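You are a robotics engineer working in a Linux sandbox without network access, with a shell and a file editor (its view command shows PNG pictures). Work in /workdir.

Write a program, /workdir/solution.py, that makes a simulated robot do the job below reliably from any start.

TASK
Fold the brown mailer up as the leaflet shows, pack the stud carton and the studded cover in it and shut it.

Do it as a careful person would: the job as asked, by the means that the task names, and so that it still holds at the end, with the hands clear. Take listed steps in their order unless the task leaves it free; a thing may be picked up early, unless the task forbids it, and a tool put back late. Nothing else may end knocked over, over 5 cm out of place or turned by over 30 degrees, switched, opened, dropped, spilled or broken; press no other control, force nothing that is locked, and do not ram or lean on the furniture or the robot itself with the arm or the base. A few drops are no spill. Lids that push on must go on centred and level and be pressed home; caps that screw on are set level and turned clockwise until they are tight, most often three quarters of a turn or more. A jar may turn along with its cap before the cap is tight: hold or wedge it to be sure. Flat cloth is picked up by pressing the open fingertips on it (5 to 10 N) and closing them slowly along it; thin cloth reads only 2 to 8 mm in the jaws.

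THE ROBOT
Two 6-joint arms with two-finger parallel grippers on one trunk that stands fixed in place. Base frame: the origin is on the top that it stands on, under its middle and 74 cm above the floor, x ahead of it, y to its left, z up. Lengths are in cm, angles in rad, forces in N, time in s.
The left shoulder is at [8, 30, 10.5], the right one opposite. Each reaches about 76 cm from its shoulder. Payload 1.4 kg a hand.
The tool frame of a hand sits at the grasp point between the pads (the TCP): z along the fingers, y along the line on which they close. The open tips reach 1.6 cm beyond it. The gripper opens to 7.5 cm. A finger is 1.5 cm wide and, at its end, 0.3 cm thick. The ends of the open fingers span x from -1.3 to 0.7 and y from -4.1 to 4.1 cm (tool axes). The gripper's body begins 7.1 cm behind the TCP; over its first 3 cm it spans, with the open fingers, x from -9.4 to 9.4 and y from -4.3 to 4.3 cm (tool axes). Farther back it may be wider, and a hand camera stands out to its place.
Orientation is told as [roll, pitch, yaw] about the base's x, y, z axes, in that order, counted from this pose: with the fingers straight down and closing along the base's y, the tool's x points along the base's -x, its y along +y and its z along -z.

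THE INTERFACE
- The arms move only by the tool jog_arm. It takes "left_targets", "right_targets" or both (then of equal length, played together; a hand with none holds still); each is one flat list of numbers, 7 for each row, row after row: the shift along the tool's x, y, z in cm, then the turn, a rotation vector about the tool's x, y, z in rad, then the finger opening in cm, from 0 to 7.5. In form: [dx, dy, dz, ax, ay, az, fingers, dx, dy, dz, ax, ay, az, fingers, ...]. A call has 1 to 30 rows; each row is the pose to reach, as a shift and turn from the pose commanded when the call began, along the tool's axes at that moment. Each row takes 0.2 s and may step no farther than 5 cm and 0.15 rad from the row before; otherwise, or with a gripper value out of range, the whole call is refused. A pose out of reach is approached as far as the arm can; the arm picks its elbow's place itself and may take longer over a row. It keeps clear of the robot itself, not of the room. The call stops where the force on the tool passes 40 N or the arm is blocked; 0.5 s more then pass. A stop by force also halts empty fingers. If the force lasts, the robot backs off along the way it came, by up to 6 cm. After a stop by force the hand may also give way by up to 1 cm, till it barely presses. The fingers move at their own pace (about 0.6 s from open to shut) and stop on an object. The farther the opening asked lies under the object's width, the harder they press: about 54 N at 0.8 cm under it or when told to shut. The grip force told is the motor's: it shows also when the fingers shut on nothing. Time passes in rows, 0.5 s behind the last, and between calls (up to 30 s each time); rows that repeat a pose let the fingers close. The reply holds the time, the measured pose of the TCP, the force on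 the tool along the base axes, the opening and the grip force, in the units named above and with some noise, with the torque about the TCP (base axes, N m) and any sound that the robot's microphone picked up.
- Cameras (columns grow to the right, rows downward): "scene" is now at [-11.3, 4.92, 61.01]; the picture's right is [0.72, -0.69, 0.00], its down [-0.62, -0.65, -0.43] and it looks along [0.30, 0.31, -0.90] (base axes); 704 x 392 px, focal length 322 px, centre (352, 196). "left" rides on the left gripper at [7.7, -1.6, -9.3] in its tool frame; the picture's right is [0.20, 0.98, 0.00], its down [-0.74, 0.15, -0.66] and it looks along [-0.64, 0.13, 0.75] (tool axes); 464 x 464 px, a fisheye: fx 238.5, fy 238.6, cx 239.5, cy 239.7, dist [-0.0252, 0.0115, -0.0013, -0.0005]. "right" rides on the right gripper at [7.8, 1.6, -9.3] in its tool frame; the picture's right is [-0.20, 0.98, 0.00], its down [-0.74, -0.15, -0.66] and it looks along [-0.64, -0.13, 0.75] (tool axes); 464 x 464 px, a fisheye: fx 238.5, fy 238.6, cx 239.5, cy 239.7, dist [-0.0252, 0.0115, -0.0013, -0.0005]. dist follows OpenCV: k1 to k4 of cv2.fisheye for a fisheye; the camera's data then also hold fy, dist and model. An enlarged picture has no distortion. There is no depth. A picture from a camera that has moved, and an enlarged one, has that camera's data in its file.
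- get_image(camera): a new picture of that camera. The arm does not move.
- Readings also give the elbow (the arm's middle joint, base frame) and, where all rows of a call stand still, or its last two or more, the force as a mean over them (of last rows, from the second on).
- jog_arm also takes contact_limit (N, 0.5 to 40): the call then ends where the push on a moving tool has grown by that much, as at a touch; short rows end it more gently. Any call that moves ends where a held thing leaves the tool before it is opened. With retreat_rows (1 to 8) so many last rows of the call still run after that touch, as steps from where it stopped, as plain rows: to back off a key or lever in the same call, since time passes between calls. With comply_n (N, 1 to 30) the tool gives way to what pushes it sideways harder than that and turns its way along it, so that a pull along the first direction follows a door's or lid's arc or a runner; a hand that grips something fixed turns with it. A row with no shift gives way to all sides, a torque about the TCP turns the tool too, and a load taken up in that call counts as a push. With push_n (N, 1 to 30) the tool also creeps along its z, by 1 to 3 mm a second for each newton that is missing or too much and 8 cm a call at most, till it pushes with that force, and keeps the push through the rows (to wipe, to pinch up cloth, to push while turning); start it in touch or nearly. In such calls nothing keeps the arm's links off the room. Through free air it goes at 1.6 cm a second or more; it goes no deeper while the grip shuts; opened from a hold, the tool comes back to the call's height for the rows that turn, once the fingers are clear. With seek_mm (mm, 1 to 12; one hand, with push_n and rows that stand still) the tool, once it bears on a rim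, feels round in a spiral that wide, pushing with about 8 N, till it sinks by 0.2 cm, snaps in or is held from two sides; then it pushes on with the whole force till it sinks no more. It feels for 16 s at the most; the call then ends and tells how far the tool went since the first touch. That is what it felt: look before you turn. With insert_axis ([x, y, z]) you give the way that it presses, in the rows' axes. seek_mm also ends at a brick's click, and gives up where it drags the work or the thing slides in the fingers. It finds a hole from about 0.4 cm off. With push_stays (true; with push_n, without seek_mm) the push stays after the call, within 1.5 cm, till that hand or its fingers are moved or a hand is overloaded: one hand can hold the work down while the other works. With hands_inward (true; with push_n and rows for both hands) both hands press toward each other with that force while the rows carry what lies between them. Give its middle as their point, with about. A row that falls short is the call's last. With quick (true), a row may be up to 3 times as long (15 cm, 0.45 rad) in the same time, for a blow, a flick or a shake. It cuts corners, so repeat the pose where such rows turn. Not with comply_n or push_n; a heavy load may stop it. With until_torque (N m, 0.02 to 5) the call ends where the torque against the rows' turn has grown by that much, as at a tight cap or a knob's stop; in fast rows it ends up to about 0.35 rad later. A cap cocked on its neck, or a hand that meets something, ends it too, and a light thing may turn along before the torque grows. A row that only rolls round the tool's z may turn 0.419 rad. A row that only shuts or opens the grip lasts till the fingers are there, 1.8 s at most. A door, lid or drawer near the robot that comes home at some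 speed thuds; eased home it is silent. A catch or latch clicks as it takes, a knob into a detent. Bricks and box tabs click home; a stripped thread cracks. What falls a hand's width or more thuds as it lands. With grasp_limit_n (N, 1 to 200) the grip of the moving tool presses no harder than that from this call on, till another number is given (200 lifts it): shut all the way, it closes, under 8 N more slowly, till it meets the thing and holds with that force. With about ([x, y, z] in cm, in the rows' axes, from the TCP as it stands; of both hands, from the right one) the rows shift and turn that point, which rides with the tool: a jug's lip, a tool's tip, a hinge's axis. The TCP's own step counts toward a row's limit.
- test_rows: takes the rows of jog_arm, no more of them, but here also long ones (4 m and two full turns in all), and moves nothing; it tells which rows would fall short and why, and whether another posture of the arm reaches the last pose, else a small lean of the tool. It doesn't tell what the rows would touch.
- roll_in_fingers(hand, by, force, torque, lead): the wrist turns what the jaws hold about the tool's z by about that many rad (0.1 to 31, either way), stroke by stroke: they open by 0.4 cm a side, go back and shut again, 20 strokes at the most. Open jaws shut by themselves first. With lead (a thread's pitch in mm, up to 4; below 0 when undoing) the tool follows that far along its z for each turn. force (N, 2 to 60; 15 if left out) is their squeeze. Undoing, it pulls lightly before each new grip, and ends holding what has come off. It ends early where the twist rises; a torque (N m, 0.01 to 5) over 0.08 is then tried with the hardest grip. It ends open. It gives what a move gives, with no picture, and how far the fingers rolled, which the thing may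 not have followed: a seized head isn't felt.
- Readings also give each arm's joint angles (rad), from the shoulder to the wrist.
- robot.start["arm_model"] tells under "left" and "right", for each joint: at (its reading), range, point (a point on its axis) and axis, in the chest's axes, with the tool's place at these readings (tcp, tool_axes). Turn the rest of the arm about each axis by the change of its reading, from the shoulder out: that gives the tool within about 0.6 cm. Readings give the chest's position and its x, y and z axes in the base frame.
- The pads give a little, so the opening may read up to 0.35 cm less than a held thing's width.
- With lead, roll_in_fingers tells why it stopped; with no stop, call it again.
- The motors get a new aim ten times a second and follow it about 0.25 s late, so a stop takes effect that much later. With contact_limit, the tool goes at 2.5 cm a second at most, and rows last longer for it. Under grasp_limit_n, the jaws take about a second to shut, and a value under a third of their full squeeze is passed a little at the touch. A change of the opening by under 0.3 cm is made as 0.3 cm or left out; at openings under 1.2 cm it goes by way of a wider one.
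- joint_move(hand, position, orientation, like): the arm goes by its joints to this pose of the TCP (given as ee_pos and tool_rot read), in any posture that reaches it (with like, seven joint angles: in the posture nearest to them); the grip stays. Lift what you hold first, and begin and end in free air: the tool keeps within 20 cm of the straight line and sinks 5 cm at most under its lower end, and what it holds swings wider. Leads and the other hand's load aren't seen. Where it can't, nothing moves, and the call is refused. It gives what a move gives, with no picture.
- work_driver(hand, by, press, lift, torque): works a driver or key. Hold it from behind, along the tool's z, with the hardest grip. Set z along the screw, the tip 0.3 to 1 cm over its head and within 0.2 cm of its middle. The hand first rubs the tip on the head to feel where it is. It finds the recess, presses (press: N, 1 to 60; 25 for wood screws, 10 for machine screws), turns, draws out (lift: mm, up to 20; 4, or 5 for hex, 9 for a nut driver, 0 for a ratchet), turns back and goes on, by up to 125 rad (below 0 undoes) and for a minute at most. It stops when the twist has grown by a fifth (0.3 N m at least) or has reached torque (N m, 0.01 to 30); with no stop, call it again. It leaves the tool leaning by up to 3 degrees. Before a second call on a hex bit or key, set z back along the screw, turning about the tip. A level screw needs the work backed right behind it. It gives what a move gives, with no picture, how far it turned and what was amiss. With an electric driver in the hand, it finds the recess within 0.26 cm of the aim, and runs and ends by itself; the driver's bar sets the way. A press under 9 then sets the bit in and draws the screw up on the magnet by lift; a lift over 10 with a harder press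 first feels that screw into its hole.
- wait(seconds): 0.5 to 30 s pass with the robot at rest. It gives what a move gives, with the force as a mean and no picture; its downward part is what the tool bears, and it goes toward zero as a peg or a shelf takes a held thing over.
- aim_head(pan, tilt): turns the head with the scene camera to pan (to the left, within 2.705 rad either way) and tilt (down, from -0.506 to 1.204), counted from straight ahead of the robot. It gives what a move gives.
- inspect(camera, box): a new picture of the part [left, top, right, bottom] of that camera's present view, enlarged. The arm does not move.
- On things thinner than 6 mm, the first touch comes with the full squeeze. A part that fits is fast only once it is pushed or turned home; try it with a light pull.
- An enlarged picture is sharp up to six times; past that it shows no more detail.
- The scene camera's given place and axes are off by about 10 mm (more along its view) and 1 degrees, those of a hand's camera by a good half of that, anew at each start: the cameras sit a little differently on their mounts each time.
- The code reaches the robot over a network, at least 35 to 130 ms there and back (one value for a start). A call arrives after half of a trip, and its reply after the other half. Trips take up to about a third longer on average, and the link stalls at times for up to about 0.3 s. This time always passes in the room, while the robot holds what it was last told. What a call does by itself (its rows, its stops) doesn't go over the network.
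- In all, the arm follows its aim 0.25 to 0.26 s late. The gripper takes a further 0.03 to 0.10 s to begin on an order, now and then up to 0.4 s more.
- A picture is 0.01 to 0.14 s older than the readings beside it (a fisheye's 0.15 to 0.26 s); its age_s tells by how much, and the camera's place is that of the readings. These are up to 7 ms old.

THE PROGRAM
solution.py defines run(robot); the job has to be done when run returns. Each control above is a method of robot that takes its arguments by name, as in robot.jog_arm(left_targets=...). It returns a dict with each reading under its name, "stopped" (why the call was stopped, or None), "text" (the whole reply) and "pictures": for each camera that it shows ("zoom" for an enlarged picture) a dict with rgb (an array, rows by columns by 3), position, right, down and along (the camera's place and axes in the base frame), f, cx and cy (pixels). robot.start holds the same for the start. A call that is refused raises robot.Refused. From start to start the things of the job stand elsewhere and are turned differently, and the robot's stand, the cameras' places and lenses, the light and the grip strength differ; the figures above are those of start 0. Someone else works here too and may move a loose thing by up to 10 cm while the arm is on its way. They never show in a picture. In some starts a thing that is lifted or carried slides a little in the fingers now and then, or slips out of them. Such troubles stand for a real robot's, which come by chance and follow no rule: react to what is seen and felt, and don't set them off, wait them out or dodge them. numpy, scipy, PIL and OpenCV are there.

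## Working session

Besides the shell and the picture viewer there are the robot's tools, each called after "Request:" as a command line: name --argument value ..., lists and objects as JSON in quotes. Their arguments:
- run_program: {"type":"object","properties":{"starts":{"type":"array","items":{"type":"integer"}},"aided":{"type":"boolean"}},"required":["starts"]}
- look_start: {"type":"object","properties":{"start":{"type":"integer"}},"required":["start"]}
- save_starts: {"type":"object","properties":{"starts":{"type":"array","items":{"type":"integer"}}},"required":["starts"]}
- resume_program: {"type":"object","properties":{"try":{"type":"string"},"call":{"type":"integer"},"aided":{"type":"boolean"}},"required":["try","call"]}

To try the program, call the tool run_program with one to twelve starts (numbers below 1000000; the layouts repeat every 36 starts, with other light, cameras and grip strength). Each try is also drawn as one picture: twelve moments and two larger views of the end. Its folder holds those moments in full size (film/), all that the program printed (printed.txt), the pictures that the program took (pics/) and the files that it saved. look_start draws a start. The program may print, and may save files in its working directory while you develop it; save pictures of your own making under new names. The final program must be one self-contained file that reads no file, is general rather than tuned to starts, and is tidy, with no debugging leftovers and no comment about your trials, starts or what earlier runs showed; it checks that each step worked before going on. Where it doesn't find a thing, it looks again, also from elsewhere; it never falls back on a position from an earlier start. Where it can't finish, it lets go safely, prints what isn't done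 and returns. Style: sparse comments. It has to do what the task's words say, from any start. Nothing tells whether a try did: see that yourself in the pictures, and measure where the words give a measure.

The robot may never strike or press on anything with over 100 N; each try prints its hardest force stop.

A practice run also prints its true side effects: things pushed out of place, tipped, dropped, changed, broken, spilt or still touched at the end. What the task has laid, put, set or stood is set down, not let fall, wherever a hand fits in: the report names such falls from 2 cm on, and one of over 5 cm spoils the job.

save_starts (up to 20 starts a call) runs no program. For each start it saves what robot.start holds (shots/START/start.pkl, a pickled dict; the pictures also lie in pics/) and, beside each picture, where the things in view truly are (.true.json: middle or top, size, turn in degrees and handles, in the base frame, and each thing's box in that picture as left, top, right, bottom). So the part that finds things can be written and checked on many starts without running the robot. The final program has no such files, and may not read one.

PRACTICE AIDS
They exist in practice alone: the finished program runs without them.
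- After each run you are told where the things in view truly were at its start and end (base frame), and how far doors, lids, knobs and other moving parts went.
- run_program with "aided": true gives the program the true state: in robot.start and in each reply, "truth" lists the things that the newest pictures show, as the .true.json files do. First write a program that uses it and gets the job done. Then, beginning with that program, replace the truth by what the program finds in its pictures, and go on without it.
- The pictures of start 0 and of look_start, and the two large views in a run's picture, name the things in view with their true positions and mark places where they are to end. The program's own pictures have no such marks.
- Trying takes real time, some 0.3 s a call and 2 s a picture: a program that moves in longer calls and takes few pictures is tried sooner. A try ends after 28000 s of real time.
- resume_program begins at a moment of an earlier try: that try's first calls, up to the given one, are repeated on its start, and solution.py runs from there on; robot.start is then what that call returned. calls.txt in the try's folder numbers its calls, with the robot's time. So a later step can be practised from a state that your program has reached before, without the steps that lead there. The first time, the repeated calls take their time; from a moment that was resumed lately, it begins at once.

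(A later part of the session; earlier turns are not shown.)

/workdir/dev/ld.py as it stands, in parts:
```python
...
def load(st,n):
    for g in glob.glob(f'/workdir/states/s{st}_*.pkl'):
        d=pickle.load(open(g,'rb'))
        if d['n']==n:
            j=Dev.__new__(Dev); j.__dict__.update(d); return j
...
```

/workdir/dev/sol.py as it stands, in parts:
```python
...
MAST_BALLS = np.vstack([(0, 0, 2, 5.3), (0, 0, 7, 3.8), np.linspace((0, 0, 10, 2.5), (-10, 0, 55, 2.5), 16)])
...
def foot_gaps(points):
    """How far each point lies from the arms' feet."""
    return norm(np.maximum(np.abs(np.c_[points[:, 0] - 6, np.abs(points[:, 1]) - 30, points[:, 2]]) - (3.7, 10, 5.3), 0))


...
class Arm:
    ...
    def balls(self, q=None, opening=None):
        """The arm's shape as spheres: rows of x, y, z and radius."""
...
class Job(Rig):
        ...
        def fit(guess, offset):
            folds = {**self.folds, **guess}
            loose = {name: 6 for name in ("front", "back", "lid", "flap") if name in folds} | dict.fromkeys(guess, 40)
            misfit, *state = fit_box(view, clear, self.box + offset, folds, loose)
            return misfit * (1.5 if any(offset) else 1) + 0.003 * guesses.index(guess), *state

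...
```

```bash
cd /workdir; cat src/40_job.py; cat dev/ld.py dev/tl.sh
```

```text
WORK_PLACE = vec(25.5, -2.5, 0)
FRONT_PLACE = vec(25, -2, -8)
SIDE_PLACE = vec(27, -7, -8)
LID_PLACE = vec(28, -6, 6)
SHUT_PLACE = vec(24.5, -4.5, 19)
WORK_WIDTH = 25  # the box is folded to the right of this y
BERTHS = {"carton": -3.9, "cover": 3.9}  # y in the box
SEARCH = [(0, 0, yaw) for yaw in (0, 40, -40, 80, -80)] + [(x, y, 0) for x in (-8, 8) for y in (-8, 8)]
LEANS = (-30, -15, 0, 15, 27, 38)
PACKING_LEAN = 36  # keeps the hand off the upright lid


def upright(heading, lean=0.0, toward=0.0):
    """Fingers down with the camera looking along `heading`, the wrist leaning `lean` degrees `toward` a bearing."""
    return turn(np.radians(lean) * vec(-sin(toward), cos(toward), 0)) @ rz(heading) @ DOWN


def over(place, lean, z, opening=OPEN, step=1.5):
    """The pose that grips a thing lying at this place across its width, raised by z."""
    return vec(*place[:2], z), upright(place[2], lean, place[2] + 180), opening, step


def hand_hull(p, R):
    corners = [(x, y * side, z) for x, y, z in [(0, 4.1, 0), (-4.8, 4.3, -4.2), (-9.5, 4.3, -6.8), (9.3, 3.6, -9.9)]
               for side in (1, -1)]
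    return p + np.array(corners) @ R.T


def apart(a, b):
    """How far two places of the box differ, in cm at its ends."""
    return max(norm((a - b)[:2]), abs(wrap(a[2] - b[2])) / 4)


FRONT_GRIP = vec(-6.15, 6.5, 3.4), upright(-90, 25, 90)
SIDE_GRIP = vec(-2.1, 10.5, 4.1), upright(0, 47, 180)


class Job(Rig):
    def __init__(self, robot):
        super().__init__(robot)
        self.places = []     # where the flat blank has lain
        self.sightings = []  # (view, index into places, camera pose on the blank)
        self.box = None
        self.folds = {}      # crease angles by panel
        self.grips = {}      # where each hand holds the box
        self.locked = set()  # the hands on whose side the wall is locked
        self.old_clicks = {}  # clicks heard before each hand began to roll its wall
        self.things = {}     # places of what is to be packed
        self.thwarted = []   # grips on things that the arm could not carry through
        self.doubted = None  # the place at which a hand camera last missed a thing
        self.unfinished = "laying the flat mailer ready"
        self.table = None    # x of its far edge, y of its left edge

    def obstacles(self):
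        balls = [np.zeros((1, 4))] + [lifted(placed([(-2, 0, 0), (2, 0, 0)], at), 3.3) for at in self.things.values()]
        if self.box is not None:
            frames = panel_frames(self.box, self.folds)
            balls += [lifted(points @ frames[name][0].T + frames[name][1], 0.2) for name, points in PANEL_POINTS.items()]
        return np.vstack(balls)

    def rest_pose(self, arm):
        return vec(26, 46 * arm.side, 13), upright(20 * arm.side), OPEN

    def note_blank(self, view):
        sighting = sight_blank(view, self.places[-1])
        if sighting:
            self.sightings.append((view, len(self.places) - 1, sighting))
        return sighting is not None

    def calibrate(self):
        """Fits the arms, the cameras and the blank's places to all sightings of the flat blank."""
        prior = np.r_[Arm.PRIOR, Arm.PRIOR, self.HEAD_PRIOR]

        def misses(x):
            self.left.fit, self.right.fit, self.head_fit = np.split(x[:42] * prior, [18, 36])
            self.places = list(x[42:].reshape(-1, 3).copy())
            out = [x[:42]]
            for view, index, (p, R, weight) in self.sightings:
                place = self.places[index]
                at, At = self.camera_pose(view)
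                back = rz(-place[2])
                out.append(weight @ np.r_[back @ (at - vec(*place[:2], 0)) - p, turn_of(back @ At @ R.T)])
            return np.concatenate(out)

        guess = np.r_[np.r_[self.left.fit, self.right.fit, self.head_fit] / prior, np.ravel(self.places)]
        self.res = misses(least_squares(misses, guess, loss="soft_l1", f_scale=2, ftol=1e-3, max_nfev=12).x)
        self.box = self.places[-1]

    def locate_blank(self):
        """Finds the flat blank with the head camera, near its last place first."""
        spots = [vec(20, 25, 0), vec(20, -25, 0), vec(30, 0, 0), vec(15, 55, 0), vec(15, -55, 0)]
        if self.box is not None:
            spots.insert(0, placed((6, 0, 0), self.box))
        views = []
        for spot in spots:
            views.append(self.aim(spot))
            score, place = find_blank(views)
            self.log("blank", score, place)
            if score > 0.8:
                self.places.append(place)
                if sum(self.note_blank(view) for view in views):
                    return self.calibrate()
                self.places.pop()
        raise Failed("the flat mailer was not found")

    def rest(self, *arms):
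        self.swing({arm: self.rest_pose(arm) for arm in arms or self.arms})

    def survey(self, arm, count):
        """Looks at the flat blank with a hand camera from varied postures."""
        random, middle = np.random.default_rng(len(self.sightings)), placed((4, 0, 0), self.box)
        for _ in range(3000):
            p = middle + random.uniform([-12, -30, 7], [16, 30, 14])
            R = upright(bearing(middle - p) + random.uniform(-50, 50), random.uniform(0, 55), random.uniform(0, 360))
            eye, sight = p + R @ [7.5, 0, -11], R @ [-0.64, 0, 0.77]
            if unit(middle - eye) @ sight < cos(30) or not 15 < norm(p - arm.base) < 42:
                continue
            q, miss = arm.solve(p, R)
            if miss > 0.05 or not 0.5 < np.abs(q - arm.q).max() < 1.8:
                continue
            swept = np.vstack([hand_hull(*arm.pose(x)) for x in np.linspace(arm.q, q, 8)])
            if swept[:, 2].min() < 4.5 or swept[:, 0].min() < 9 or norm((swept - arm.base)[:, :2]).min() < 10:
                continue
            self.swing({arm: (p, R, OPEN)})
            self.call("wait", seconds=0.5)
            self.note_blank(self.picture(arm.name))
            count -= 1
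            if not count:
                break
        self.rest(arm)

    def look(self, *guesses):
        """Follows the box with the head camera. Each guess holds creases as they may be now, the likeliest first."""
        def fit(guess, offset):
            folds = {**self.folds, **guess}
            loose = {name: 6 for name in ("front", "back", "lid", "flap") if name in folds} | dict.fromkeys(guess, 40)
            misfit, *state = fit_box(view, clear, self.box + offset, folds, loose)
            return misfit * (1.5 if any(offset) else 1) + 0.003 * guesses.index(guess), *state

        middle = placed((4, 0, 2), self.box)
        if norm(middle - self.gaze) > 12:
            self.aim(middle)
        view = self.close_up(middle, 34)
        clear = view.clear_of(np.vstack([self.left.balls(), self.right.balls(), FOOT_BALLS]))
        self.seen = view, clear
        fits, guesses = [], guesses or [{}]
        for offset in SEARCH:
            fits += [fit(guess, offset) for guess in guesses]
            misfit, place, folds = min(fits, key=lambda result: result[0])
            if misfit < 0.1:
                break
        if misfit > 0.6:
            raise Failed("the mailer is out of sight")
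        self.box, self.folds = vec(*place[:2], wrap(place[2])), folds
        for arm in self.grips:
            self.note_grip(arm)
        return misfit

    def note_grip(self, arm, press=0.0):
        (p, R), mirror = arm.pose(), np.diag([1.0, arm.side, 1.0])
        back = mirror @ rz(-self.box[2])
        self.grips[arm] = back @ (p - vec(*self.box[:2], press)), back @ R @ mirror

    def unmoved(self):
        """Looks whether the box still lies where it was."""
        before = self.box, self.folds
        self.look()
        if apart(self.box, before[0]) > 1.1:
            return False
        self.box, self.folds = before
        return True

    def measure(self, count):
        """Calibrates both arms on the flat blank."""
        self.locate_blank()
        kept = len(self.sightings)
        for arm in self.arms:
            self.survey(arm, count)
        if not self.unmoved():
            del self.sightings[kept:]
            raise Lost("the mailer was moved")
        self.calibrate()

    def clearance(self, points):
        """How far each point lies beside all that is on the table."""
        balls = self.obstacles()
        return (cdist(np.array(points)[:, :2], balls[:, :2]) - balls[:, 3]).min(1)

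    def feel_edge(self, axis, near, far, lanes):
        """Finds where the table ends along x or y, by light taps in the freest of the lanes."""
        def spot(value, lane):
            return vec(value, lane, 0) if axis == 0 else vec(lane, value, 0)

        lane = max(lanes, key=lambda lane: self.clearance([spot(v, lane) for v in np.linspace(near + 2, far, 9)]).min())
        arm = self.left if spot(near, lane)[1] > 0 else self.right

        def at(value, z, step=1.5):
            heading = bearing(spot(value, lane) - arm.base)
            return spot(value, lane) + z * UP, upright(heading, 25 if axis == 0 else -15, heading + 180), 0, step

        self.swing({arm: at((near + far) / 2, 5)})
        while far - near > 1:
            value = (near + far) / 2
            if self.clearance([spot(value, lane)])[0] < 1:
                near = value
                continue
            self.go({arm: [at(value, 4), at(value, 1.3), at(value, -1.2, TOUCH)]})
            self.rep(arm)
            near, far = (near, value) if self.where(arm)[0][2] < -0.7 else (value, far)
            self.go({arm: [at(value, 4)]})
        self.rest(arm)
        return near - 0.5

    def feel_table(self, reach):
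        """Finds the far edge, and the left one unless a thing that lies at y = reach shows it to be far off."""
        near = max(30, reach + 2.5)
        self.table = vec(self.feel_edge(0, 32, 54, range(-32, 33, 4)),
                         near if near > 42 else self.feel_edge(1, near, 44, range(22, 31, 2)))

    def drag(self, touches, goal):
        """Slides the blank to a place, pressing lightly on it at {arm: point of the blank}."""
        def at(arm, place, by, step=1.5):
            p = placed(touches[arm], place)
            out = p - arm.base
            return p + by, upright(0.7 * bearing(out), np.interp(norm(out), (11, 19), (35, 0)), bearing(out)), 0, step

        self.swing({arm: at(arm, self.box, 5 * UP) for arm in touches})
        self.go({arm: [at(arm, self.box, 1.3 * UP), at(arm, self.box, -0.7 * UP, TOUCH)] for arm in touches})
        lead = {arm: (self.where(arm)[0][2] - 0.85) * UP for arm in touches}
        count = int(norm((goal - self.box) * [1, 1, 0.26]) / 4) + 2
        for place in [*np.linspace(self.box, goal, count)[1:], goal]:
            self.go({arm: [at(arm, place, lead[arm])] for arm in touches})
            for arm in touches:  # friction makes the soft arms trail
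                short = placed(touches[arm], place) - self.where(arm)[0]
                lead[arm] = np.clip(lead[arm] + 0.8 * short * [1, 1, 0], -4, 4)
            self.log('   ', place, self.tbox(), *lead.values(), *(self.last[a.name + '_ft_force'][2] for a in touches))
        self.go({arm: [at(arm, goal, 0.3 * lead[arm]), at(arm, goal, 5 * UP)] for arm in touches})
        self.box = 0.25 * self.box + 0.75 * goal
        self.rest(*touches)
        self.look()

    def square_blank(self, goal):
        """Brings the blank to a place between the arms, lid away. Strokes overshoot by what the fingers bend."""
        spots = [vec(x, y, 0) * side for x, y in [(9.3, 12.3), (0, 14.5), (-9.3, 12.3)] for side in (1, -1)]
        for _ in range(16):
            _, y, yaw = self.box
            swing = wrap(goal[2] - yaw - 100) + 100
            shift = (goal - self.box)[:2]
            if norm(shift) < 1.3 and abs(swing) < 5:
                return
            if norm(shift) > 5:
                shift[1] *= shift[0] < 4 or abs(swing) < 45  # first out from the leaflet's foot
                self.drag({self.left if y > 0 else self.right: (4, 0, 0)}, self.box + [*(shift + unit(shift)), 0])
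                continue
            swing = np.clip(1.1 * swing + np.clip(swing, -3, 3), -100, 100)
            spot = min(spots, key=lambda p: abs(wrap(bearing(p) + yaw + 0.2 * swing - 90)))
            begin = wrap(bearing(spot) + yaw - 90)
            if spot[0] * spot[1] * swing < 0:  # one finger creeps toward the card's edge
                swing = np.clip(swing, -42, 42)
            self.drag({arm: arm.side * spot for arm in self.arms},
                      self.box + [*(shift + 0.5 * unit(shift)), np.clip(swing, -72 - begin, 72 - begin)])
        raise Failed("the mailer could not be laid square")
import sys; sys.path.insert(0,'/workdir/dev')
from h import *
def load(st,n):
    for g in glob.glob(f'/workdir/states/s{st}_*.pkl'):
        d=pickle.load(open(g,'rb'))
        if d['n']==n:
            j=Dev.__new__(Dev); j.__dict__.update(d); return j
def cl(j,a,q=None,op=None):
    b=a.balls(q,op); H=b[:36]; o=cdist(H[:,:3],b[36:43,:3])-b[36:43,3]-H[:,3:]
    t=norm(b[:,:2])-4.8-b[:,3]; bs=norm((H[:,:3]-a.base)[:,:2])-H[:,3]
    print('own %.1f'%o.min(),np.unravel_index(o.argmin(),o.shape),'trunk %.1f'%t.min(),b[t.argmin()],'base %.1f'%bs.min(),H[bs.argmin()],'low %.1f'%(b[:,2]-b[:,3]).min(),b[(b[:,2]-b[:,3]).argmin()],a.q if q is None else q)
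if __name__=='__main__':
  for st,n in((108,199),):
    j=load(st,n); cl(j,j.right); print(j.right.fit,j.right.pose()[0],j.right.chain(j.right.q)[0]); print(j.right.limits)
#!/bin/bash
# tl.sh RUN FROM_REGEX [N] [WIDTH]
grep -v MOVED /workdir/runs/$1/log.txt | sed -n "/$2/,\$p" | grep -v '^ *\(self\|~\|File\|return\|raise\|step(\|$\)' | sed 's/[lr]\([FB]E\|OW\|WT\|IW\)=[-0-9]* \+//g; s/FW=[0-9/]* BW=[0-9/]* //' | cut -c1-${4:-170} | head -${3:-40}
```

```bash
cd /workdir; bash dev/tl.sh 108_start3035 "MARK square" 60 260; tail -22 runs/108_start3035/calls.txt | cut -c1-200; cat dev/h.py
```

```text
[264] MARK square t=446 box [26.8 -0.3  7. ]  
[267] LOOK 0.019 err [ 0.34 -0.65 -0.7 ] moved [ 0.08 -0.12  0.38]  0.2s
[268] > tip [-13.16   6.53   0.53] F[1.0, -2.0, -1.2] op 7.49 box [26.8 -0.3  7. ]  
     l p [53.93  3.12  1.12] dp [0.12 0.16 0.12] dR [-0.3 -0.1  0.3] F [0.7, -0.2, 1.1] op 0.0
     r p [18.05 -8.31  2.04] dp [-0.11 -0.02 -0.32] dR [-0.5  0.2  0.2] F [1.0, -2.0, -1.2] op 7.49
[269] > tip [-13.14   6.49   0.55] F[1.3, -1.7, 0.7] op 7.49 box [27.1 -0.3  7. ] tilt 11 LID=-2
     l p [53.97  3.01 -3.48] dp [0.16 0.06 0.21] dR [-0.4 -0.5  0.2] F [0.0, 0.1, 2.1] op 0.0
     r p [18.06 -8.26  2.07] dp [-0.1   0.02 -0.3 ] dR [-0.4  0.1  0.2] F [1.3, -1.7, 0.7] op 7.49
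[269] tipped box [27.1 -0.3  7. ] tilt 11 LID=-2
[270] > tip [-8.8   6.51  0.63] F[1.3, 0.2, 2.1] op 7.49 box [27.1 -0.3  7. ] tilt 11 LID=-2
     l p [53.97  3.01 -3.48] dp [0.16 0.06 0.21] dR [-0.4 -0.5  0.2] F [0.9, -0.7, 2.3] op 0.0
     r p [21.49 -7.92  3.39] dp [-0.11  0.01 -0.18] dR [-0.6  0.4  0. ] F [1.3, 0.2, 2.1] op 7.49
[270] in tip [-8.8   6.51  0.63] F[1.3, 0.2, 2.1] op 7.49 box [27.1 -0.3  7. ] tilt 11 LID=-2
   [271] STOP stopped in row 8 (right hand): the held thing left the tool; the commanded pose is now the measured one
[272] > tip [-8.29  6.12  1.87] F[1.2, 2.2, 1.5] op 1.73 box [27.  -0.2  6. ] tilt 9 FW=12 LID=-4
     l p [54.    3.   -3.44] dp [0.2  0.04 0.25] dR [-0.5 -0.5  0.2] F [0.0, -0.5, 0.1] op 0.0
     r p [20.   -7.73  2.53] dp [0.3  0.39 0.77] dR [ 1.2 -1.5 -0.4] F [1.2, 2.2, 1.5] op 1.73
   [273] TXT ["right hand out of reach, approached as far as the arm can: row 7 (row 7: the arm would meet the robot's body; short by 0.3 cm and 0.0 rad)"]
   [274] TXT ["right hand out of reach, approached as far as the arm can: row 1 (row 1: the arm would meet the robot's body; short by 1.2 cm and 0.052 rad)"]
[274] > tip [-8.26  6.32  2.3 ] F[2.1, 0.7, 0.6] op 0.22 box [26.1 -0.5  5. ] tilt 7 LID=-2
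     l p [54.16  2.78  3.32] dp [0. 0. 0.] dR [0. 0. 0.] F [0.0, 0.0, -1.8] op 0.0
     r p [19.56 -7.96  2.38] dp [0. 0. 0.] dR [0. 0. 0.] F [2.1, 0.7, 0.6] op 0.22
[274] FAILED  in rows.items()}, hold, **options)
sol.Failed: a move ended early (out of reach)
[275] > tip [-8.26  6.32  2.3 ] F[0.8, 2.3, 1.8] op 0.22 box [26.1 -0.5  5. ] tilt 7 LID=-2
     l p [50.37  4.62  9.12] dp [ 0.01 -0.24  0.65] dR [-0.1 -0.8 -0.4] F [3.3, -1.0, -0.2] op 3.0
     r p [19.56 -7.96  2.38] dp [0. 0. 0.] dR [0. 0. 0.] F [0.8, 2.3, 1.8] op 0.22
[277] > tip [-9.58  6.53  5.47] F[-1.4, -1.5, -3.3] op 3.02 box [26.6 -0.5  6. ] tilt 14 FW=16 LID=-2
     l p [26.11 46.14 13.5 ] dp [0.02 0.03 0.1 ] dR [-0.  -0.1 -0.1] F [0.0, -0.5, -1.7] op 7.5
     r p [19.23 -8.22  6.57] dp [-0.33 -0.23 -0.78] dR [-0.4  2.2  0.1] F [-1.4, -1.5, -3.3] op 3.02
   [278] TXT ['heard: thud']
kdir/dev/sol.py", line 1560, in persist
    if not any(self.attempt(step, subject, creases or {}, slack) for _ in range(4)):
    if not any(self.attempt(step, subject, creases or {}, slack) for _ in range(4)):
    b0,f0=s.box.copy(),dict(s.folds); t=time.process_time(); m=super().look(*g); v,c=s.__dict__.pop('seen')
sol.Failed: the mailer is out of sight
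258 435.8 s jog_arm
259 437.2 s jog_arm
260 438.1 s jog_arm
261 439.7 s jog_arm
262 442.7 s jog_arm
263 445.8 s jog_arm
264 445.9 s inspect
265 450.5 s jog_arm
266 455.6 s jog_arm
267 455.7 s inspect
268 457.5 s jog_arm
269 461.3 s jog_arm
270 463.8 s jog_arm
271 466.1 s jog_arm
272 466.9 s jog_arm
273 468.9 s jog_arm
274 469.9 s jog_arm
275 471.7 s jog_arm
276 476.0 s jog_arm
277 477.6 s jog_arm
278 483.5 s jog_arm
279 483.6 s inspect
import sys,glob,pickle,hashlib,os,time,traceback,importlib
sys.path.insert(0,'/workdir/dev')
_src=''.join(open(f).read() for f in sorted(glob.glob('/workdir/src/*.py')))
if not os.path.exists('/workdir/dev/sol.py') or open('/workdir/dev/sol.py').read()!=_src:
    open(f'/workdir/dev/sol.{os.getpid()}','w').write(_src); os.replace(f'/workdir/dev/sol.{os.getpid()}','/workdir/dev/sol.py')
sys.dont_write_bytecode=True; importlib.invalidate_caches()
import sol
from sol import *
np.set_printoptions(precision=2,suppress=True,linewidth=200)
SH={'front wall':'FW','back wall':'BW','left front ear':'lFE','right front ear':'rFE','left back ear':'lBE','right back ear':'rBE','left outer wall':'lOW','right outer wall':'rOW','left wall top':'lWT','right wall top':'rWT','left inner wall':'lIW','right inner wall':'rIW','lid':'LID','left lid wing':'lWG','right lid wing':'rWG','tuck flap':'FLAP','brown mailer':'box'}
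PN={'FW':'front','BW':'back','LID':'lid','FLAP':'flap',**{c+a:(b,g) for c,g in(('l',1),('r',-1)) for a,b in dict(FE='front ear',BE='back ear',OW='outer',WT='top',IW='inner',WG='wing').items()}}
def key(r): return hashlib.md5(repr([r['time'],list(r['left_joint angles']),list(r['right_joint angles'])]).encode()).hexdigest()[:12]
def _gs(s):
    return {k:v for k,v in s.__dict__.items() if not (isinstance(v,np.ndarray) and v.size>5000)}
View.__getstate__=_gs
class Dev(Job):
    def __init__(s,robot,state=None):
        if 'arm_model' in robot.start and robot.start['time']<0.5:
            super().__init__(robot); s.n=0; s.T={}; s.truth(robot.start)
        else:
            f=f'/workdir/states/{key(robot.start)}.pkl'
            if state or not os.path.exists(f):
                st=os.getcwd().split('start')[-1]
                c=[(abs(float(g.split('_')[-1][:-4])-robot.start['time']),-os.path.getmtime(g),g) for g in glob.glob(f'/workdir/states/s{st}_*.pkl')]
                f=min(c)[2]; print('nearest state',f,robot.start['time'])
            s.__dict__.update(pickle.load(open(f,'rb'))); s.robot=robot; s.last=robot.start
            for k in ('folds','things','grips','old_clicks'): s.__dict__.setdefault(k,{})
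            s.__dict__.setdefault('clicks',0); s.locked=set(s.locked); s.__dict__.setdefault('thwarted',[]); s.__dict__.setdefault('doubted',None); s.overview.rgb=np.zeros((392,704,3),np.uint8)
            for a in s.arms: a.easy=np.clip(a.limits, [-1.3, -0.6, 0.8, -1.3, 0.5, -2], [1.3, 1.3, 2.8, 1.5, 2.6, 2])
    def truth(s,r):
        for t in r.get('truth') or []:
            n=t['name'].replace('brown mailer ',''); s.T[SH.get(n,n)]=t
    def call(s,c,**a):
        s.n+=1; r=super().call(c,**a); s.truth(r)
        s.watch(c)
        if r['stopped']: print(f'   [{s.n}] STOP',r['stopped'])
        elif c=='jog_arm':
            x=[l for l in r['text'].split('\n') if l and not l.startswith(('left_','right_','time','chest','head','left joint','right joint','stops so','hardest'))]
            if x and x!=getattr(s,'_x',None): print(f'   [{s.n}] TXT',str(x)[:400])
            s._x=x
        return r
    def watch(s,c):
        now={n:s.titem(n) for n in THINGS}; now['box']=s.tbox() if 'box' in s.T else None; was=s.__dict__.get('was',{})
        for n,p in now.items():
            if p is not None and was.get(n) is not None and norm((p-was[n])[:2])>1.5 and min(s.where(a)[0][2] for a in s.arms)>4.5 and s.__dict__.get('wasz',0)>4.5: print(f'   [{s.n}] MOVED',n,was[n],p)
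        s.was=now; s.wasz=min(s.where(a)[0][2] for a in s.arms)
    def cheat(s):
        s.box=s.tbox(); s.folds={v:s.T[k]['now'] for k,v in PN.items() if k in s.T}
    def look(s,*g):
        b0,f0=s.box.copy(),dict(s.folds); t=time.process_time(); m=super().look(*g); v,c=s.__dict__.pop('seen')
        tf={n:s.T[k]['now'] for k,n in PN.items() if k in s.T}; e=s.box-s.tbox(); e[2]=wrap(e[2])
        im=v.rgb.copy(); cv2.drawContours(im,cv2.findContours(np.uint8(silhouette(v,s.box,s.folds)),1,1)[0],-1,(0,255,0)); s.save(im,'L')
        pickle.dump(dict(data=dict(rgb=v.rgb,position=v.p,right=v.R[:,0],down=v.R[:,1],along=v.R[:,2],f=v.f[0],cx=v.centre[0],cy=v.centre[1]),clear=c>0,b0=b0,f0=f0,g=g,tb=s.tbox(),tf=tf),open(f'look{s.n:03d}.pkl','wb'))
        NP={n:k for k,n in PN.items()}
        s.log('LOOK %.3f'%m,'err',e,'moved',s.box-b0,' '.join(f'{NP[n]}={a:.0f}/{tf.get(n,0):.0f}' for n,a in s.folds.items() if a!=f0.get(n)),'%.1fs'%(time.process_time()-t)); s.keep()
        if getattr(s,'help',0) and (norm(e[:2])>1.2 or abs(e[2])>4): s.cheat(); print('   CHEAT')
        return m
    def play(s,rows,*a,**k):
        n=max(map(len,rows.values())); c=t=o=99
        for i in range(n):
            L,R=[x.balls(*rows[x][min(i,len(rows[x])-1)]) if x in rows else x.balls() for x in s.arms]
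            c=min(c,(cdist(L[:,:3],R[:,:3])-L[:,3:]-R[:,3]).min()); B=np.vstack([L,R]); t=min(t,(np.hypot(np.maximum(norm(B[:,:2])-4.8,0),np.maximum(B[:,2]-12,0))-B[:,3]).min())
            for b in (L,R): H=np.vstack([b[:36],b[-7:]]); o=min(o,(cdist(H[:,:3],b[36:43,:3])-b[36:43,3]-H[:,3:]).min())
        if c<0.3 or t<0 or o<2: print(f'   [{s.n+1}] TIGHT arms {c:.1f} trunk {t:.1f} own {o:.1f}')
        return super().play(rows,*a,**k)
    def go(s,w,*a,**k):
        super().go(w,*a,**k)
        if getattr(s,'verbose',0): s.tip(list(w)[0],s.verbose if s.verbose!=2 else 0,'.')
    def swing(s,g):
        super().swing(g)
        for a in g:
            d=s.where(a)[0]-a.pose()[0]
            if norm(d)>.6: print(f'   [{s.n}] SAG {a.name[0]}',d,np.degrees(a.angles(s.last)-a.q))
    def log(s,*a): print(f'[{s.n}]',*a)
    def keep(s):
        if 'start' not in os.getcwd(): return
        d={k:v for k,v in s.__dict__.items() if k not in('robot','last','snap','verbose')}
        f=f'/workdir/states/{key(s.last)}.pkl'; pickle.dump(d,open(f,'wb'))
        g=f"/workdir/states/s{os.getcwd().split('start')[-1]}_{s.last['time']}.pkl"
        if os.path.lexists(g): os.remove(g)
        os.symlink(f,g)
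    def mark(s,tag): s.show('MARK '+tag+' t=%.0f'%s.last['time'])
    def titem(s,n):
        t=s.T.get({'carton':'stud carton','cover':'studded cover'}[n]); return t and vec(*t['centre'][:2],t['yaw'])
    def miss(s,n,p):
        t=s.titem(n); return '' if t is None else 'err %.1f %.1f %.0f'%(*(p-t)[:2],wrap(p[2]-t[2],180))
    def tbox(s):
        m=s.T['box']; return vec(*m['centre'][:2],wrap(m['yaw']+90))
    def show(s,tag=''):
        s.keep()
        if 'box' not in s.T: return s.log(tag)
        m=s.T['box']
        s.log(tag,'box',s.tbox(),f"tilt {m['tilt']}" if m.get('tilt') else '',' '.join(f"{k}={s.T[k]['now']:.0f}" for k in SH.values() if k in s.T and abs(s.T[k].get('now',0))>=1.5))
    def rep(s,a):
        p,R=s.where(a); c,C=a.pose()
        print(f'     {a.name[0]} p',p,'dp',p-c,'dR',np.degrees(turn_of(R@C.T)).round(1),'F',s.last[a.name+'_ft_force'],'op',s.gap(a))
    def tip(s,a,f=0,tag=''):
        p,R=s.where(a); t=(p+a.side*f*R[:,1]*s.gap(a)/2-[*s.box[:2],0])@rz(s.box[2])*[1,a.side,1]
        s.show(f"{tag} tip {t} F{s.last[a.name+'_ft_force']} op {s.gap(a)}")
    def snap(s,P=None,half=14,tag=None):
        if not hasattr(s,'cam') or s.cam[0]!=list(s.last['head pan, tilt']): s.cam=list(s.last['head pan, tilt']),s.picture()
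        v=s.cam[1]; P=placed((0,0,3),s.box) if P is None else np.array(P,float)
        q=v.project(P); k=v.f[0]/((P-v.p)@v.R[:,2])*half
        z=s.picture(box=[max(0,q[0]-k*1.5),max(0,q[1]-k),min(704,q[0]+k*1.5),min(392,q[1]+k)]); s.save(z,tag); return z
    def save(s,v,tag=None):
        cv2.imwrite(f'v{s.n:03d}{tag or ""}.png',(v.rgb if isinstance(v,View) else v)[...,::-1])
def dev(f):
    def run(robot):
        sys.stdout=open('log.txt','w',buffering=1); j=Dev(robot)
        try: f(j)
        except Exception: print(traceback.format_exc()[-900:])
    return run
```

```bash
cd /workdir; cat dev/short.py | head -50; ls states | wc -l; ls states | grep 3035; grep -l "meet the robot" runs/10[3-8]*/* 2>/dev/null | head
```

```text
12752
s3035_122.3.pkl
s3035_178.5.pkl
s3035_210.8.pkl
s3035_223.8.pkl
s3035_244.5.pkl
s3035_259.7.pkl
s3035_286.8.pkl
s3035_309.9.pkl
s3035_332.1.pkl
s3035_353.7.pkl
s3035_425.0.pkl
s3035_434.8.pkl
s3035_435.8.pkl
s3035_437.2.pkl
s3035_438.1.pkl
s3035_439.7.pkl
s3035_445.8.pkl
s3035_455.6.pkl
s3035_457.5.pkl
s3035_461.3.pkl
s3035_463.8.pkl
s3035_466.9.pkl
s3035_469.9.pkl
s3035_471.7.pkl
s3035_477.6.pkl
s3035_6.1.pkl
s3035_60.4.pkl
s3035_68.5.pkl
s3035_76.0.pkl
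runs/108_start3035/log.txt
```

```bash
cd /workdir; cat > dev/t_fr.py <<'E'
from ld import *
def parts(a,q,op):
    b=a.balls(q,op); H=b[:36]
    d=cdist(b[:,:3],MAST_BALLS[:,:3])-MAST_BALLS[:,3]-b[:,3:]
    o=cdist(H[:,:3],b[36:43,:3])-b[36:43,3]-H[:,3:]
    f=foot_gaps(b)-b[:,3]; f[36:43]=99
    i=np.unravel_index(d.argmin(),d.shape)
    return 'mast %.1f #%d %s own %.1f foot %.1f #%d %s low %.1f #%d'%(d.min(),i[0],b[i[0]],o.min(),f.min(),f.argmin(),b[f.argmin()],(b[:,2]-b[:,3]).min(),(b[:,2]-b[:,3]).argmin())
if __name__=='__main__':
  for n in (268,270,272,274):
    j=load(3035,n); a=j.right
    print(n,a.q,parts(a,a.q,a.opening))
  print(a.fit, a.limits)
  print(np.round(a.balls(),1)[36:])
E
cd dev; python t_fr.py; cd ..; grep -h "meet the robot" runs/*/log.txt | wc -l; grep -c "meet the robot" runs/*/log.txt | grep -v ':0' | tail -30
```

```text
268 [ 1.36 -0.58  2.67  0.31  1.72 -0.46] mast 5.5 #18 [ 8.36 -5.27 11.03  1.4 ] own 3.7 foot 4.0 #35 [ 15.3  -22.03   7.81   2.1 ] low 1.1 #0
270 [ 1.52 -0.57  2.83 -0.02  2.14 -0.62] mast 5.3 #18 [ 9.22 -5.13  7.72  1.4 ] own 5.5 foot 5.3 #35 [ 16.93 -21.84   6.83   2.1 ] low 0.8 #0
272 [ 1.65 -0.51  2.88 -0.07  2.22 -0.51] mast 5.4 #26 [ 8.3  -6.97  8.21  1.7 ] own 4.8 foot 3.0 #34 [ 13.41 -19.79   6.83   1.  ] low 1.1 #0
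274 [ 1.68 -0.51  2.87 -0.07  2.27 -0.49] mast 5.1 #26 [ 8.02 -6.81  8.59  1.7 ] own 4.6 foot 2.8 #34 [ 13.05 -19.65   7.1    1.  ] low 2.4 #0
[-0.   -0.01  0.01  0.09  0.02 -0.03  1.99 -0.22 -0.53 -0.01 -0.01 -0.01  0.4   0.25 -0.83 -0.   -0.01 -0.  ] [[-2.56 -1.52  0.05 -1.52  0.05 -2.04]
 [ 3.    2.04  3.03  1.52  3.09  2.04]]
[[  7.8 -28.2  10.    3.8]
 [  8.  -30.4  13.8   3.8]
 [  8.2 -32.5  17.6   3.8]
 [  8.4 -34.7  21.5   3.8]
 [  8.6 -36.8  25.3   3.8]
 [  8.9 -39.   29.1   3.8]
 [  9.1 -41.1  33.    3.8]
 [ 10.6 -41.   33.    4.2]
 [  9.7 -36.8  36.9   4.2]
 [  7.6 -41.3  33.    4.2]
 [  7.7 -37.1  36.9   4.2]
 [  8.7 -37.   36.9   3.9]
 [  8.4 -34.5  34.4   3.9]
 [  8.2 -32.1  32.    3.9]
 [  7.9 -29.6  29.5   3.9]
 [  7.7 -27.2  27.1   3.9]
 [  7.4 -24.7  24.6   3.9]
 [  7.2 -22.3  22.1   3.9]
 [  6.9 -19.8  19.7   3.9]
 [  6.9 -19.8  19.7   3.9]
 [  6.6 -17.4  17.    3.9]
 [  6.3 -14.9  14.4   3.9]
 [  6.3 -14.9  14.4   3.7]
 [  6.1 -13.   16.2   3.7]
 [  5.9 -11.   18.    3.7]
 [  5.7  -9.1  19.8   3.7]]
70
runs/028_start13/log.txt:2
runs/056_start13/log.txt:1
runs/064_start14/log.txt:3
runs/064_start33/log.txt:1
runs/069_start4/log.txt:2
runs/070_start4/log.txt:3
runs/071_start4/log.txt:3
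runs/083_start4/log.txt:1
runs/089_start108/log.txt:2
runs/089_start132/log.txt:9
runs/091_start0/log.txt:2
runs/092_start108/log.txt:1
runs/093_start115/log.txt:8
runs/093_start118/log.txt:6
runs/093_start124/log.txt:6
runs/093_start136/log.txt:8
runs/098_start125/log.txt:7
runs/099_start118/log.txt:3
runs/108_start3035/log.txt:2
```

```bash
cd /workdir; ls runs/108_start3035 runs/108_start3035/film; for r in $(ls -d runs/09[5-9]* runs/10[0-5]*); do [ -f $r/log.txt ] && echo $r $(grep -o "MARK table \[[^]]*\]" $r/log.txt | head -1) $(grep "MARK square" $r/log.txt | head -1| cut -c1-60); done | grep square | head -60
```

```text
runs/108_start3035:
calls.txt
film
film.png
log.txt
look039.pkl
look040.pkl
look048.pkl
look054.pkl
look077.pkl
look109.pkl
look128.pkl
look136.pkl
look150.pkl
look158.pkl
look172.pkl
look183.pkl
look194.pkl
look205.pkl
look206.pkl
look253.pkl
look254.pkl
look264.pkl
look267.pkl
pics
printed.txt
solution.py
v039L.png
v040L.png
v048L.png
v054L.png
v077L.png
v080.png
v093.png
v109L.png
v112.png
v128L.png
v136L.png
v150L.png
v158L.png
v172L.png
v183L.png
v194L.png
v205L.png
v206L.png
v253L.png
v254L.png
v264L.png
v267L.png

runs/108_start3035/film:
00_0s.png
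01_14s.png
02_51s.png
03_71s.png
04_106s.png
05_137s.png
06_174s.png
07_208s.png
08_273s.png
09_341s.png
10_443s.png
11_484s.png
runs/098_start110 MARK table [43.19 39.12] [231] MARK square t=398 box [29. -0.9 0. ]
runs/098_start113 MARK table [41.81 40. ] [227] MARK square t=375 box [29.3 -1. 4. ]
runs/098_start116 MARK table [42.5 60.26] [208] MARK square t=369 box [29.4 -1.4 5. ]
runs/098_start119 MARK table [37.69 42.62] [244] MARK square t=443 box [27. -0.2 6. ]
runs/098_start122 MARK table [48. 34.75] [224] MARK square t=399 box [32.7 -0.8 0. ]
runs/098_start128 MARK table [36.31 42.62] [228] MARK square t=417 box [27.1 0.6 11. ]
runs/098_start131 MARK table [42.5 66.48] [191] MARK square t=304 box [29.7 -1.2 4. ]
runs/098_start134 MARK table [43.19 42.78] [222] MARK square t=373 box [29.4 -0.6 0. ]
runs/098_start137 MARK table [42.5 38.96] [217] MARK square t=372 box [29.4 -1. 3. ]
runs/098_start151 MARK table [38.38 42.62] [225] MARK square t=392 box [27.3 -0.8 7. ]
runs/102_start125 MARK table [48. 34.75] [251] MARK square t=438 box [32.2 -1.2 0. ]
runs/102_start144 MARK table [37.69 55.62] [199] MARK square t=326 box [27.5 -0.3 9. ]
runs/102_start145 MARK table [38.38 42.79] [217] MARK square t=356 box [27.3 -0.9 6. ]
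runs/102_start146 MARK table [43.19 39.12] [239] MARK square t=401 box [29.5 -0.8 2. ]
runs/102_start147 MARK table [37. 42.74] [234] MARK square t=391 box [26.8 -0.6 5. ]
runs/102_start148 MARK table [38.38 50.28] [199] MARK square t=331 box [27.8 -0.9 7. ]
runs/102_start149 MARK table [41.81 39.12] [246] MARK square t=424 box [29.1 -1.1 3. ]
runs/102_start150 MARK table [42.5 42.62] [250] MARK square t=409 box [29.6 -0.8 1. ]
runs/102_start153 MARK table [42.5 42.94] [204] MARK square t=336 box [30. -1.1 2. ]
runs/102_start154 MARK table [37.69 47.97] [196] MARK square t=331 box [27. -0.4 8. ]
runs/102_start172 MARK table [37. 34.75] [247] MARK square t=412 box [26.7 -0.9 8. ]
```

```bash
cd /workdir/dev; cat > t_fr2.py <<'E'
from t_fr import *
import re
def both(j,a):
    s=parts(a,a.q,a.opening); f=a.fit; a.fit=np.zeros(18); t=parts(a,a.q,a.opening); a.fit=f
    return s,t
for n in (268,270,272,274):
    j=load(3035,n); print(n,j.right.q); print('   ',both(j,j.right)[1])
for r in sorted(glob.glob('/workdir/runs/102*')+glob.glob('/workdir/runs/098*')):
    t=open(r+'/log.txt').read(); st=int(r.split('start')[1])
    m=re.search(r'\[(\d+)\] gripped.*box (\[[^]]*\])',t)
    if not m: continue
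    j=load(st,int(m[1]))
    if j is None: continue
    print(st,m[2],j.right.q,j.right.fit[[3,4,6,7]]); print('   ',both(j,j.right)[1])
E
python t_fr2.py; cd ..; grep -h -B3 "meet the robot" runs/099_start118/log.txt runs/098_start125/log.txt | cut -c1-200 | head -30
```

```text
268 [ 1.36 -0.58  2.67  0.31  1.72 -0.46]
    mast 4.0 #18 [ 6.42 -3.55 13.29  1.4 ] own 4.9 foot 2.4 #35 [ 13.18 -19.93   8.23   2.1 ] low 2.9 #0
270 [ 1.52 -0.57  2.83 -0.02  2.14 -0.62]
    mast 3.2 #18 [ 6.98 -3.41 10.12  1.4 ] own 6.4 foot 3.2 #35 [ 14.65 -19.88   7.13   2.1 ] low 2.6 #0
272 [ 1.65 -0.51  2.88 -0.07  2.22 -0.51]
    mast 3.2 #26 [ 5.97 -5.46 10.3   1.7 ] own 5.8 foot 0.7 #35 [ 12.54 -20.05   5.19   2.1 ] low 2.7 #0
274 [ 1.68 -0.51  2.87 -0.07  2.27 -0.49]
    mast 3.1 #26 [ 5.67 -5.32 10.68  1.7 ] own 5.6 foot 0.4 #35 [ 12.16 -19.9    5.45   2.1 ] low 3.3 #35
110 [27.7 -1.2 -1. ] [ 1.55 -0.38  2.82 -0.07  2.21 -0.52] [ 0.03  0.02  0.87 -0.31]
    mast 4.1 #26 [ 8.28 -4.21  9.25  1.7 ] own 6.5 foot 1.9 #35 [ 13.64 -19.65   5.39   2.1 ] low 2.4 #0
113 [29.3 -1.1  3. ] [ 1.48 -0.51  2.9  -0.1   2.15 -0.65] [ 0.04  0.01  0.44 -0.11]
    mast 5.8 #26 [ 9.12 -6.36  9.02  1.7 ] own 6.4 foot 3.6 #35 [ 15.35 -21.53   5.39   2.1 ] low 2.5 #0
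116 [28.1 -1.6  4. ] [ 1.38 -0.53  2.92 -0.09  2.06 -0.65] [-0.02  0.   -0.03  0.3 ]
    mast 7.3 #26 [10.47 -7.08  8.75  1.7 ] own 6.6 foot 4.1 #34 [ 14.6  -20.17   6.69   1.  ] low 1.6 #0
119 [26.1 -0.3  5. ] [ 1.69 -0.49  2.86 -0.03  2.26 -0.46] [ 0.07  0.01  2.02 -0.05]
    mast 2.7 #26 [ 5.26 -5.27 10.32  1.7 ] own 5.4 foot -0.0 #35 [ 11.75 -19.94   5.34   2.1 ] low 3.2 #35
122 [31.  -0.9 -2. ] [ 1.35 -0.33  2.82 -0.21  2.11 -0.71] [ 0.03 -0.    0.69 -0.4 ]
    mast 7.7 #26 [12.35 -4.09  9.02  1.7 ] own 8.8 foot 5.8 #35 [ 17.56 -19.71   5.67   2.1 ] low 2.7 #0
128 [25.9  0.4 11. ] [ 1.45 -0.58  2.94 -0.09  2.01 -0.71] [-0.01  0.02  0.2   0.14]
    mast 5.7 #26 [ 8.33 -7.22  9.01  1.7 ] own 7.0 foot 3.9 #34 [ 14.26 -19.59   6.91   1.  ] low 1.9 #0
131 [28.4 -1.5  3. ] [ 1.38 -0.49  2.9  -0.1   2.09 -0.64] [-0.03 -0.02 -0.24  0.11]
    mast 7.2 #26 [10.78 -6.53  8.73  1.7 ] own 6.7 foot 4.2 #35 [ 16.   -22.03   4.92   2.1 ] low 1.7 #0
134 [28.2 -0.8 -1. ] [ 1.54 -0.37  2.84 -0.12  2.23 -0.53] [0.05 0.03 0.81 0.08]
    mast 4.5 #26 [ 8.78 -4.47  8.76  1.7 ] own 6.6 foot 2.1 #35 [ 13.87 -19.99   4.84   2.1 ] low 2.1 #0
137 [27.8 -1.3  2. ] [ 1.41 -0.44  2.89 -0.12  2.11 -0.7 ] [-0.02  0.   -0.02 -0.29]
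    mast 6.5 #26 [10.34 -6.2   8.08  1.7 ] own 7.1 foot 4.5 #34 [ 14.86 -19.28   7.09   1.  ] low 1.6 #0
151 [26.4 -1.1  5. ] [ 1.49 -0.53  2.92 -0.07  2.14 -0.69] [-0.01 -0.03  0.01 -0.16]
    mast 5.8 #26 [ 8.69 -7.06  8.39  1.7 ] own 6.2 foot 3.6 #34 [ 13.86 -19.88   7.29   1.  ] low 2.1 #0
125 [30.5 -1.  -1. ] [ 1.3  -0.34  2.86 -0.19  2.06 -0.8 ] [-0.03  0.01 -0.26  0.05]
    mast 8.1 #26 [12.87 -5.52  7.67  1.7 ] own 8.8 foot 6.8 #34 [ 17.13 -18.72   7.27   1.  ] low 1.5 #0
144 [26.7 -0.4  8. ] [ 1.52 -0.6   2.95 -0.06  2.1  -0.64] [0.05 0.02 0.87 0.32]
    mast 5.4 #26 [ 7.67 -7.41  9.16  1.7 ] own 6.1 foot 2.8 #34 [ 13.17 -19.94   6.86   1.  ] low 2.3 #0
145 [26.2 -1.2  4. ] [ 1.45 -0.5   2.93 -0.06  2.09 -0.71] [-0.04  0.03 -0.82 -0.17]
    mast 6.0 #26 [ 9.18 -7.56  7.36  1.7 ] own 6.4 foot 3.7 #33 [ 13.23 -18.5    8.03   1.  ] low 0.9 #0
146 [27.8 -1.   1. ] [ 1.49 -0.45  2.86 -0.09  2.15 -0.62] [ 0.04  0.03  0.64 -0.14]
    mast 5.2 #26 [ 8.97 -5.25  9.37  1.7 ] own 6.7 foot 3.2 #35 [ 14.98 -20.46   5.55   2.1 ] low 2.6 #0
147 [25.2 -1.1  4. ] [ 1.6  -0.47  2.88 -0.05  2.22 -0.66] [ 0.01 -0.01  0.52 -0.31]
    mast 4.0 #26 [ 6.97 -6.3   8.43  1.7 ] own 5.8 foot 2.7 #35 [ 14.45 -21.17   6.19   2.1 ] low 2.6 #0
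148 [27.3 -1.1  6. ] [ 1.46 -0.54  2.92 -0.06  2.12 -0.68] [-0.03 -0.03 -0.07 -0.19]
    mast 6.2 #26 [ 9.11 -7.2   8.58  1.7 ] own 6.2 foot 3.7 #34 [ 14.03 -20.09   7.18   1.  ] low 2.1 #0
149 [27.7 -1.4  2. ] [ 1.51 -0.47  2.89 -0.09  2.17 -0.62] [ 0.03  0.01  0.56 -0.25]
    mast 5.2 #26 [ 8.74 -5.91  8.91  1.7 ] own 6.3 foot 3.0 #35 [ 14.82 -21.15   5.32   2.1 ] low 2.4 #0
150 [28.4 -1.1  0. ] [ 1.51 -0.37  2.83 -0.11  2.23 -0.68] [ 0.03 -0.04  0.89 -0.94]
    mast 5.1 #26 [ 9.39 -4.5   8.88  1.7 ] own 7.0 foot 3.9 #35 [ 15.51 -19.97   6.63   2.1 ] low 3.3 #0
153 [28.6 -1.3  1. ] [ 1.36 -0.4   2.88 -0.15  2.07 -0.75] [-0.04  0.01 -0.65 -0.12]
    mast 6.9 #26 [11.13 -6.09  7.66  1.7 ] own 7.8 foot 5.4 #34 [ 15.77 -19.15   7.03   1.  ] low 1.3 #0
154 [26.4 -0.7  7. ] [ 1.57 -0.55  2.92 -0.07  2.17 -0.66] [ 0.05 -0.01  0.87 -0.08]
    mast 4.7 #26 [ 7.28 -6.82  9.01  1.7 ] own 5.9 foot 2.9 #35 [ 14.66 -21.52   5.64   2.1 ] low 2.8 #0
172 [25.6 -1.2  7. ] [ 1.53 -0.59  2.94 -0.04  2.15 -0.69] [ 0.01 -0.02  0.33  0.06]
    mast 5.6 #26 [ 7.76 -7.8   8.46  1.7 ] own 5.8 foot 3.3 #34 [ 13.46 -20.39   7.36   1.  ] low 2.3 #0
[540] LOOK 0.023 err [ 0.12 -0.32  0.23] moved [-8.89 -5.46 17.84] FW=90/90 BW=88/91 LID=15/8 FLAP=89/83 1.1s
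[540] MARK begin tucking the lid in t=1168 box [15.4 -9.6 36. ]  FW=90 BW=91 lFE=90 rFE=90 lBE=90 rBE=90 lOW=90 rOW=90 lWT=81 rWT=78 lIW=99 rIW=101 LID=8 lWG=90 rWG=92 FLAP=83
   [541] TIGHT arms 44.1 trunk 17.5 own -2.4
   [541] TXT ["right hand out of reach, approached as far as the arm can: row 11 (row 11: the arm would meet the robot's body; short by 1.9 cm and 0.105 rad)"]
--
[544] LOOK 0.021 err [ 0.11 -0.33 -0.  ] moved [-0.01 -0.01 -0.23] FW=90/90 BW=87/91 LID=16/8 FLAP=89/83 1.1s
[544] MARK begin tucking the lid in t=1177 box [15.4 -9.6 36. ]  FW=90 BW=91 lFE=90 rFE=90 lBE=90 rBE=90 lOW=90 rOW=90 lWT=81 rWT=78 lIW=99 rIW=101 LID=8 lWG=90 rWG=92 FLAP=83
   [545] TIGHT arms 44.1 trunk 17.4 own -2.3
   [545] TXT ["right hand out of reach, approached as far as the arm can: row 11 (row 11: the arm would meet the robot's body; short by 1.6 cm and 0.087 rad)"]
--
[548] LOOK 0.018 err [ 0.09 -0.33 -0.  ] moved [-0.01  0.01 -0.  ] FW=90/90 BW=88/91 LID=14/8 FLAP=89/83 0.8s
[548] MARK begin tucking the lid in t=1186 box [15.4 -9.6 36. ]  FW=90 BW=91 lFE=90 rFE=90 lBE=90 rBE=90 lOW=90 rOW=90 lWT=81 rWT=78 lIW=99 rIW=101 LID=8 lWG=90 rWG=92 FLAP=83
   [549] TIGHT arms 44.1 trunk 17.4 own -2.3
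   [549] TXT ["right hand out of reach, approached as far as the arm can: row 11 (row 11: the arm would meet the robot's body; short by 1.8 cm and 0.105 rad)"]
--
     l p [22.01 36.9  -1.24] dp [ 0.01 -0.1  -0.04] dR [0.1 0.  0.2] F [-0.1, 0.4, 1.4] op 0.0
   [68] TIGHT arms 50.9 trunk 23.1 own 1.1
   [69] TIGHT arms 51.0 trunk 22.8 own -0.3
   [69] TXT ["left hand out of reach, approached as far as the arm can: row 5 (row 5: the arm would meet the robot's body; short by 0.4 cm and 0.0 rad)"]
   [70] TXT ["left hand out of reach, approached as far as the arm can: row 1 (row 1: the arm would meet the robot's body; short by 1.2 cm and 0.017 rad)"]
--
     l p [21.96 37.04 -1.15] dp [-0.04  0.05  0.05] dR [-0.1  0.1  0.5] F [0.4, 1.2, 2.0] op 0.0
   [88] TIGHT arms 51.0 trunk 23.1 own 1.1
   [89] TIGHT arms 51.0 trunk 22.8 own -0.3
   [89] TXT ["left hand out of reach, approached as far as the arm can: row 5 (row 5: the arm would meet the robot's body; short by 0.9 cm and 0.0 rad)"]
   [90] TXT ["left hand out of reach, approached as far as the arm can: row 1 (row 1: the arm would meet the robot's body; short by 1.5 cm and 0.017 rad)"]
--
     l p [21.77 36.88 -1.34] dp [-0.23 -0.12 -0.14] dR [-0.3  0.3  0.1] F [-0.5, -0.5, 1.7] op 0.0
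   [108] TIGHT arms 51.0 trunk 23.1 own 1.1
   [109] TIGHT arms 51.0 trunk 22.8 own -0.3
```

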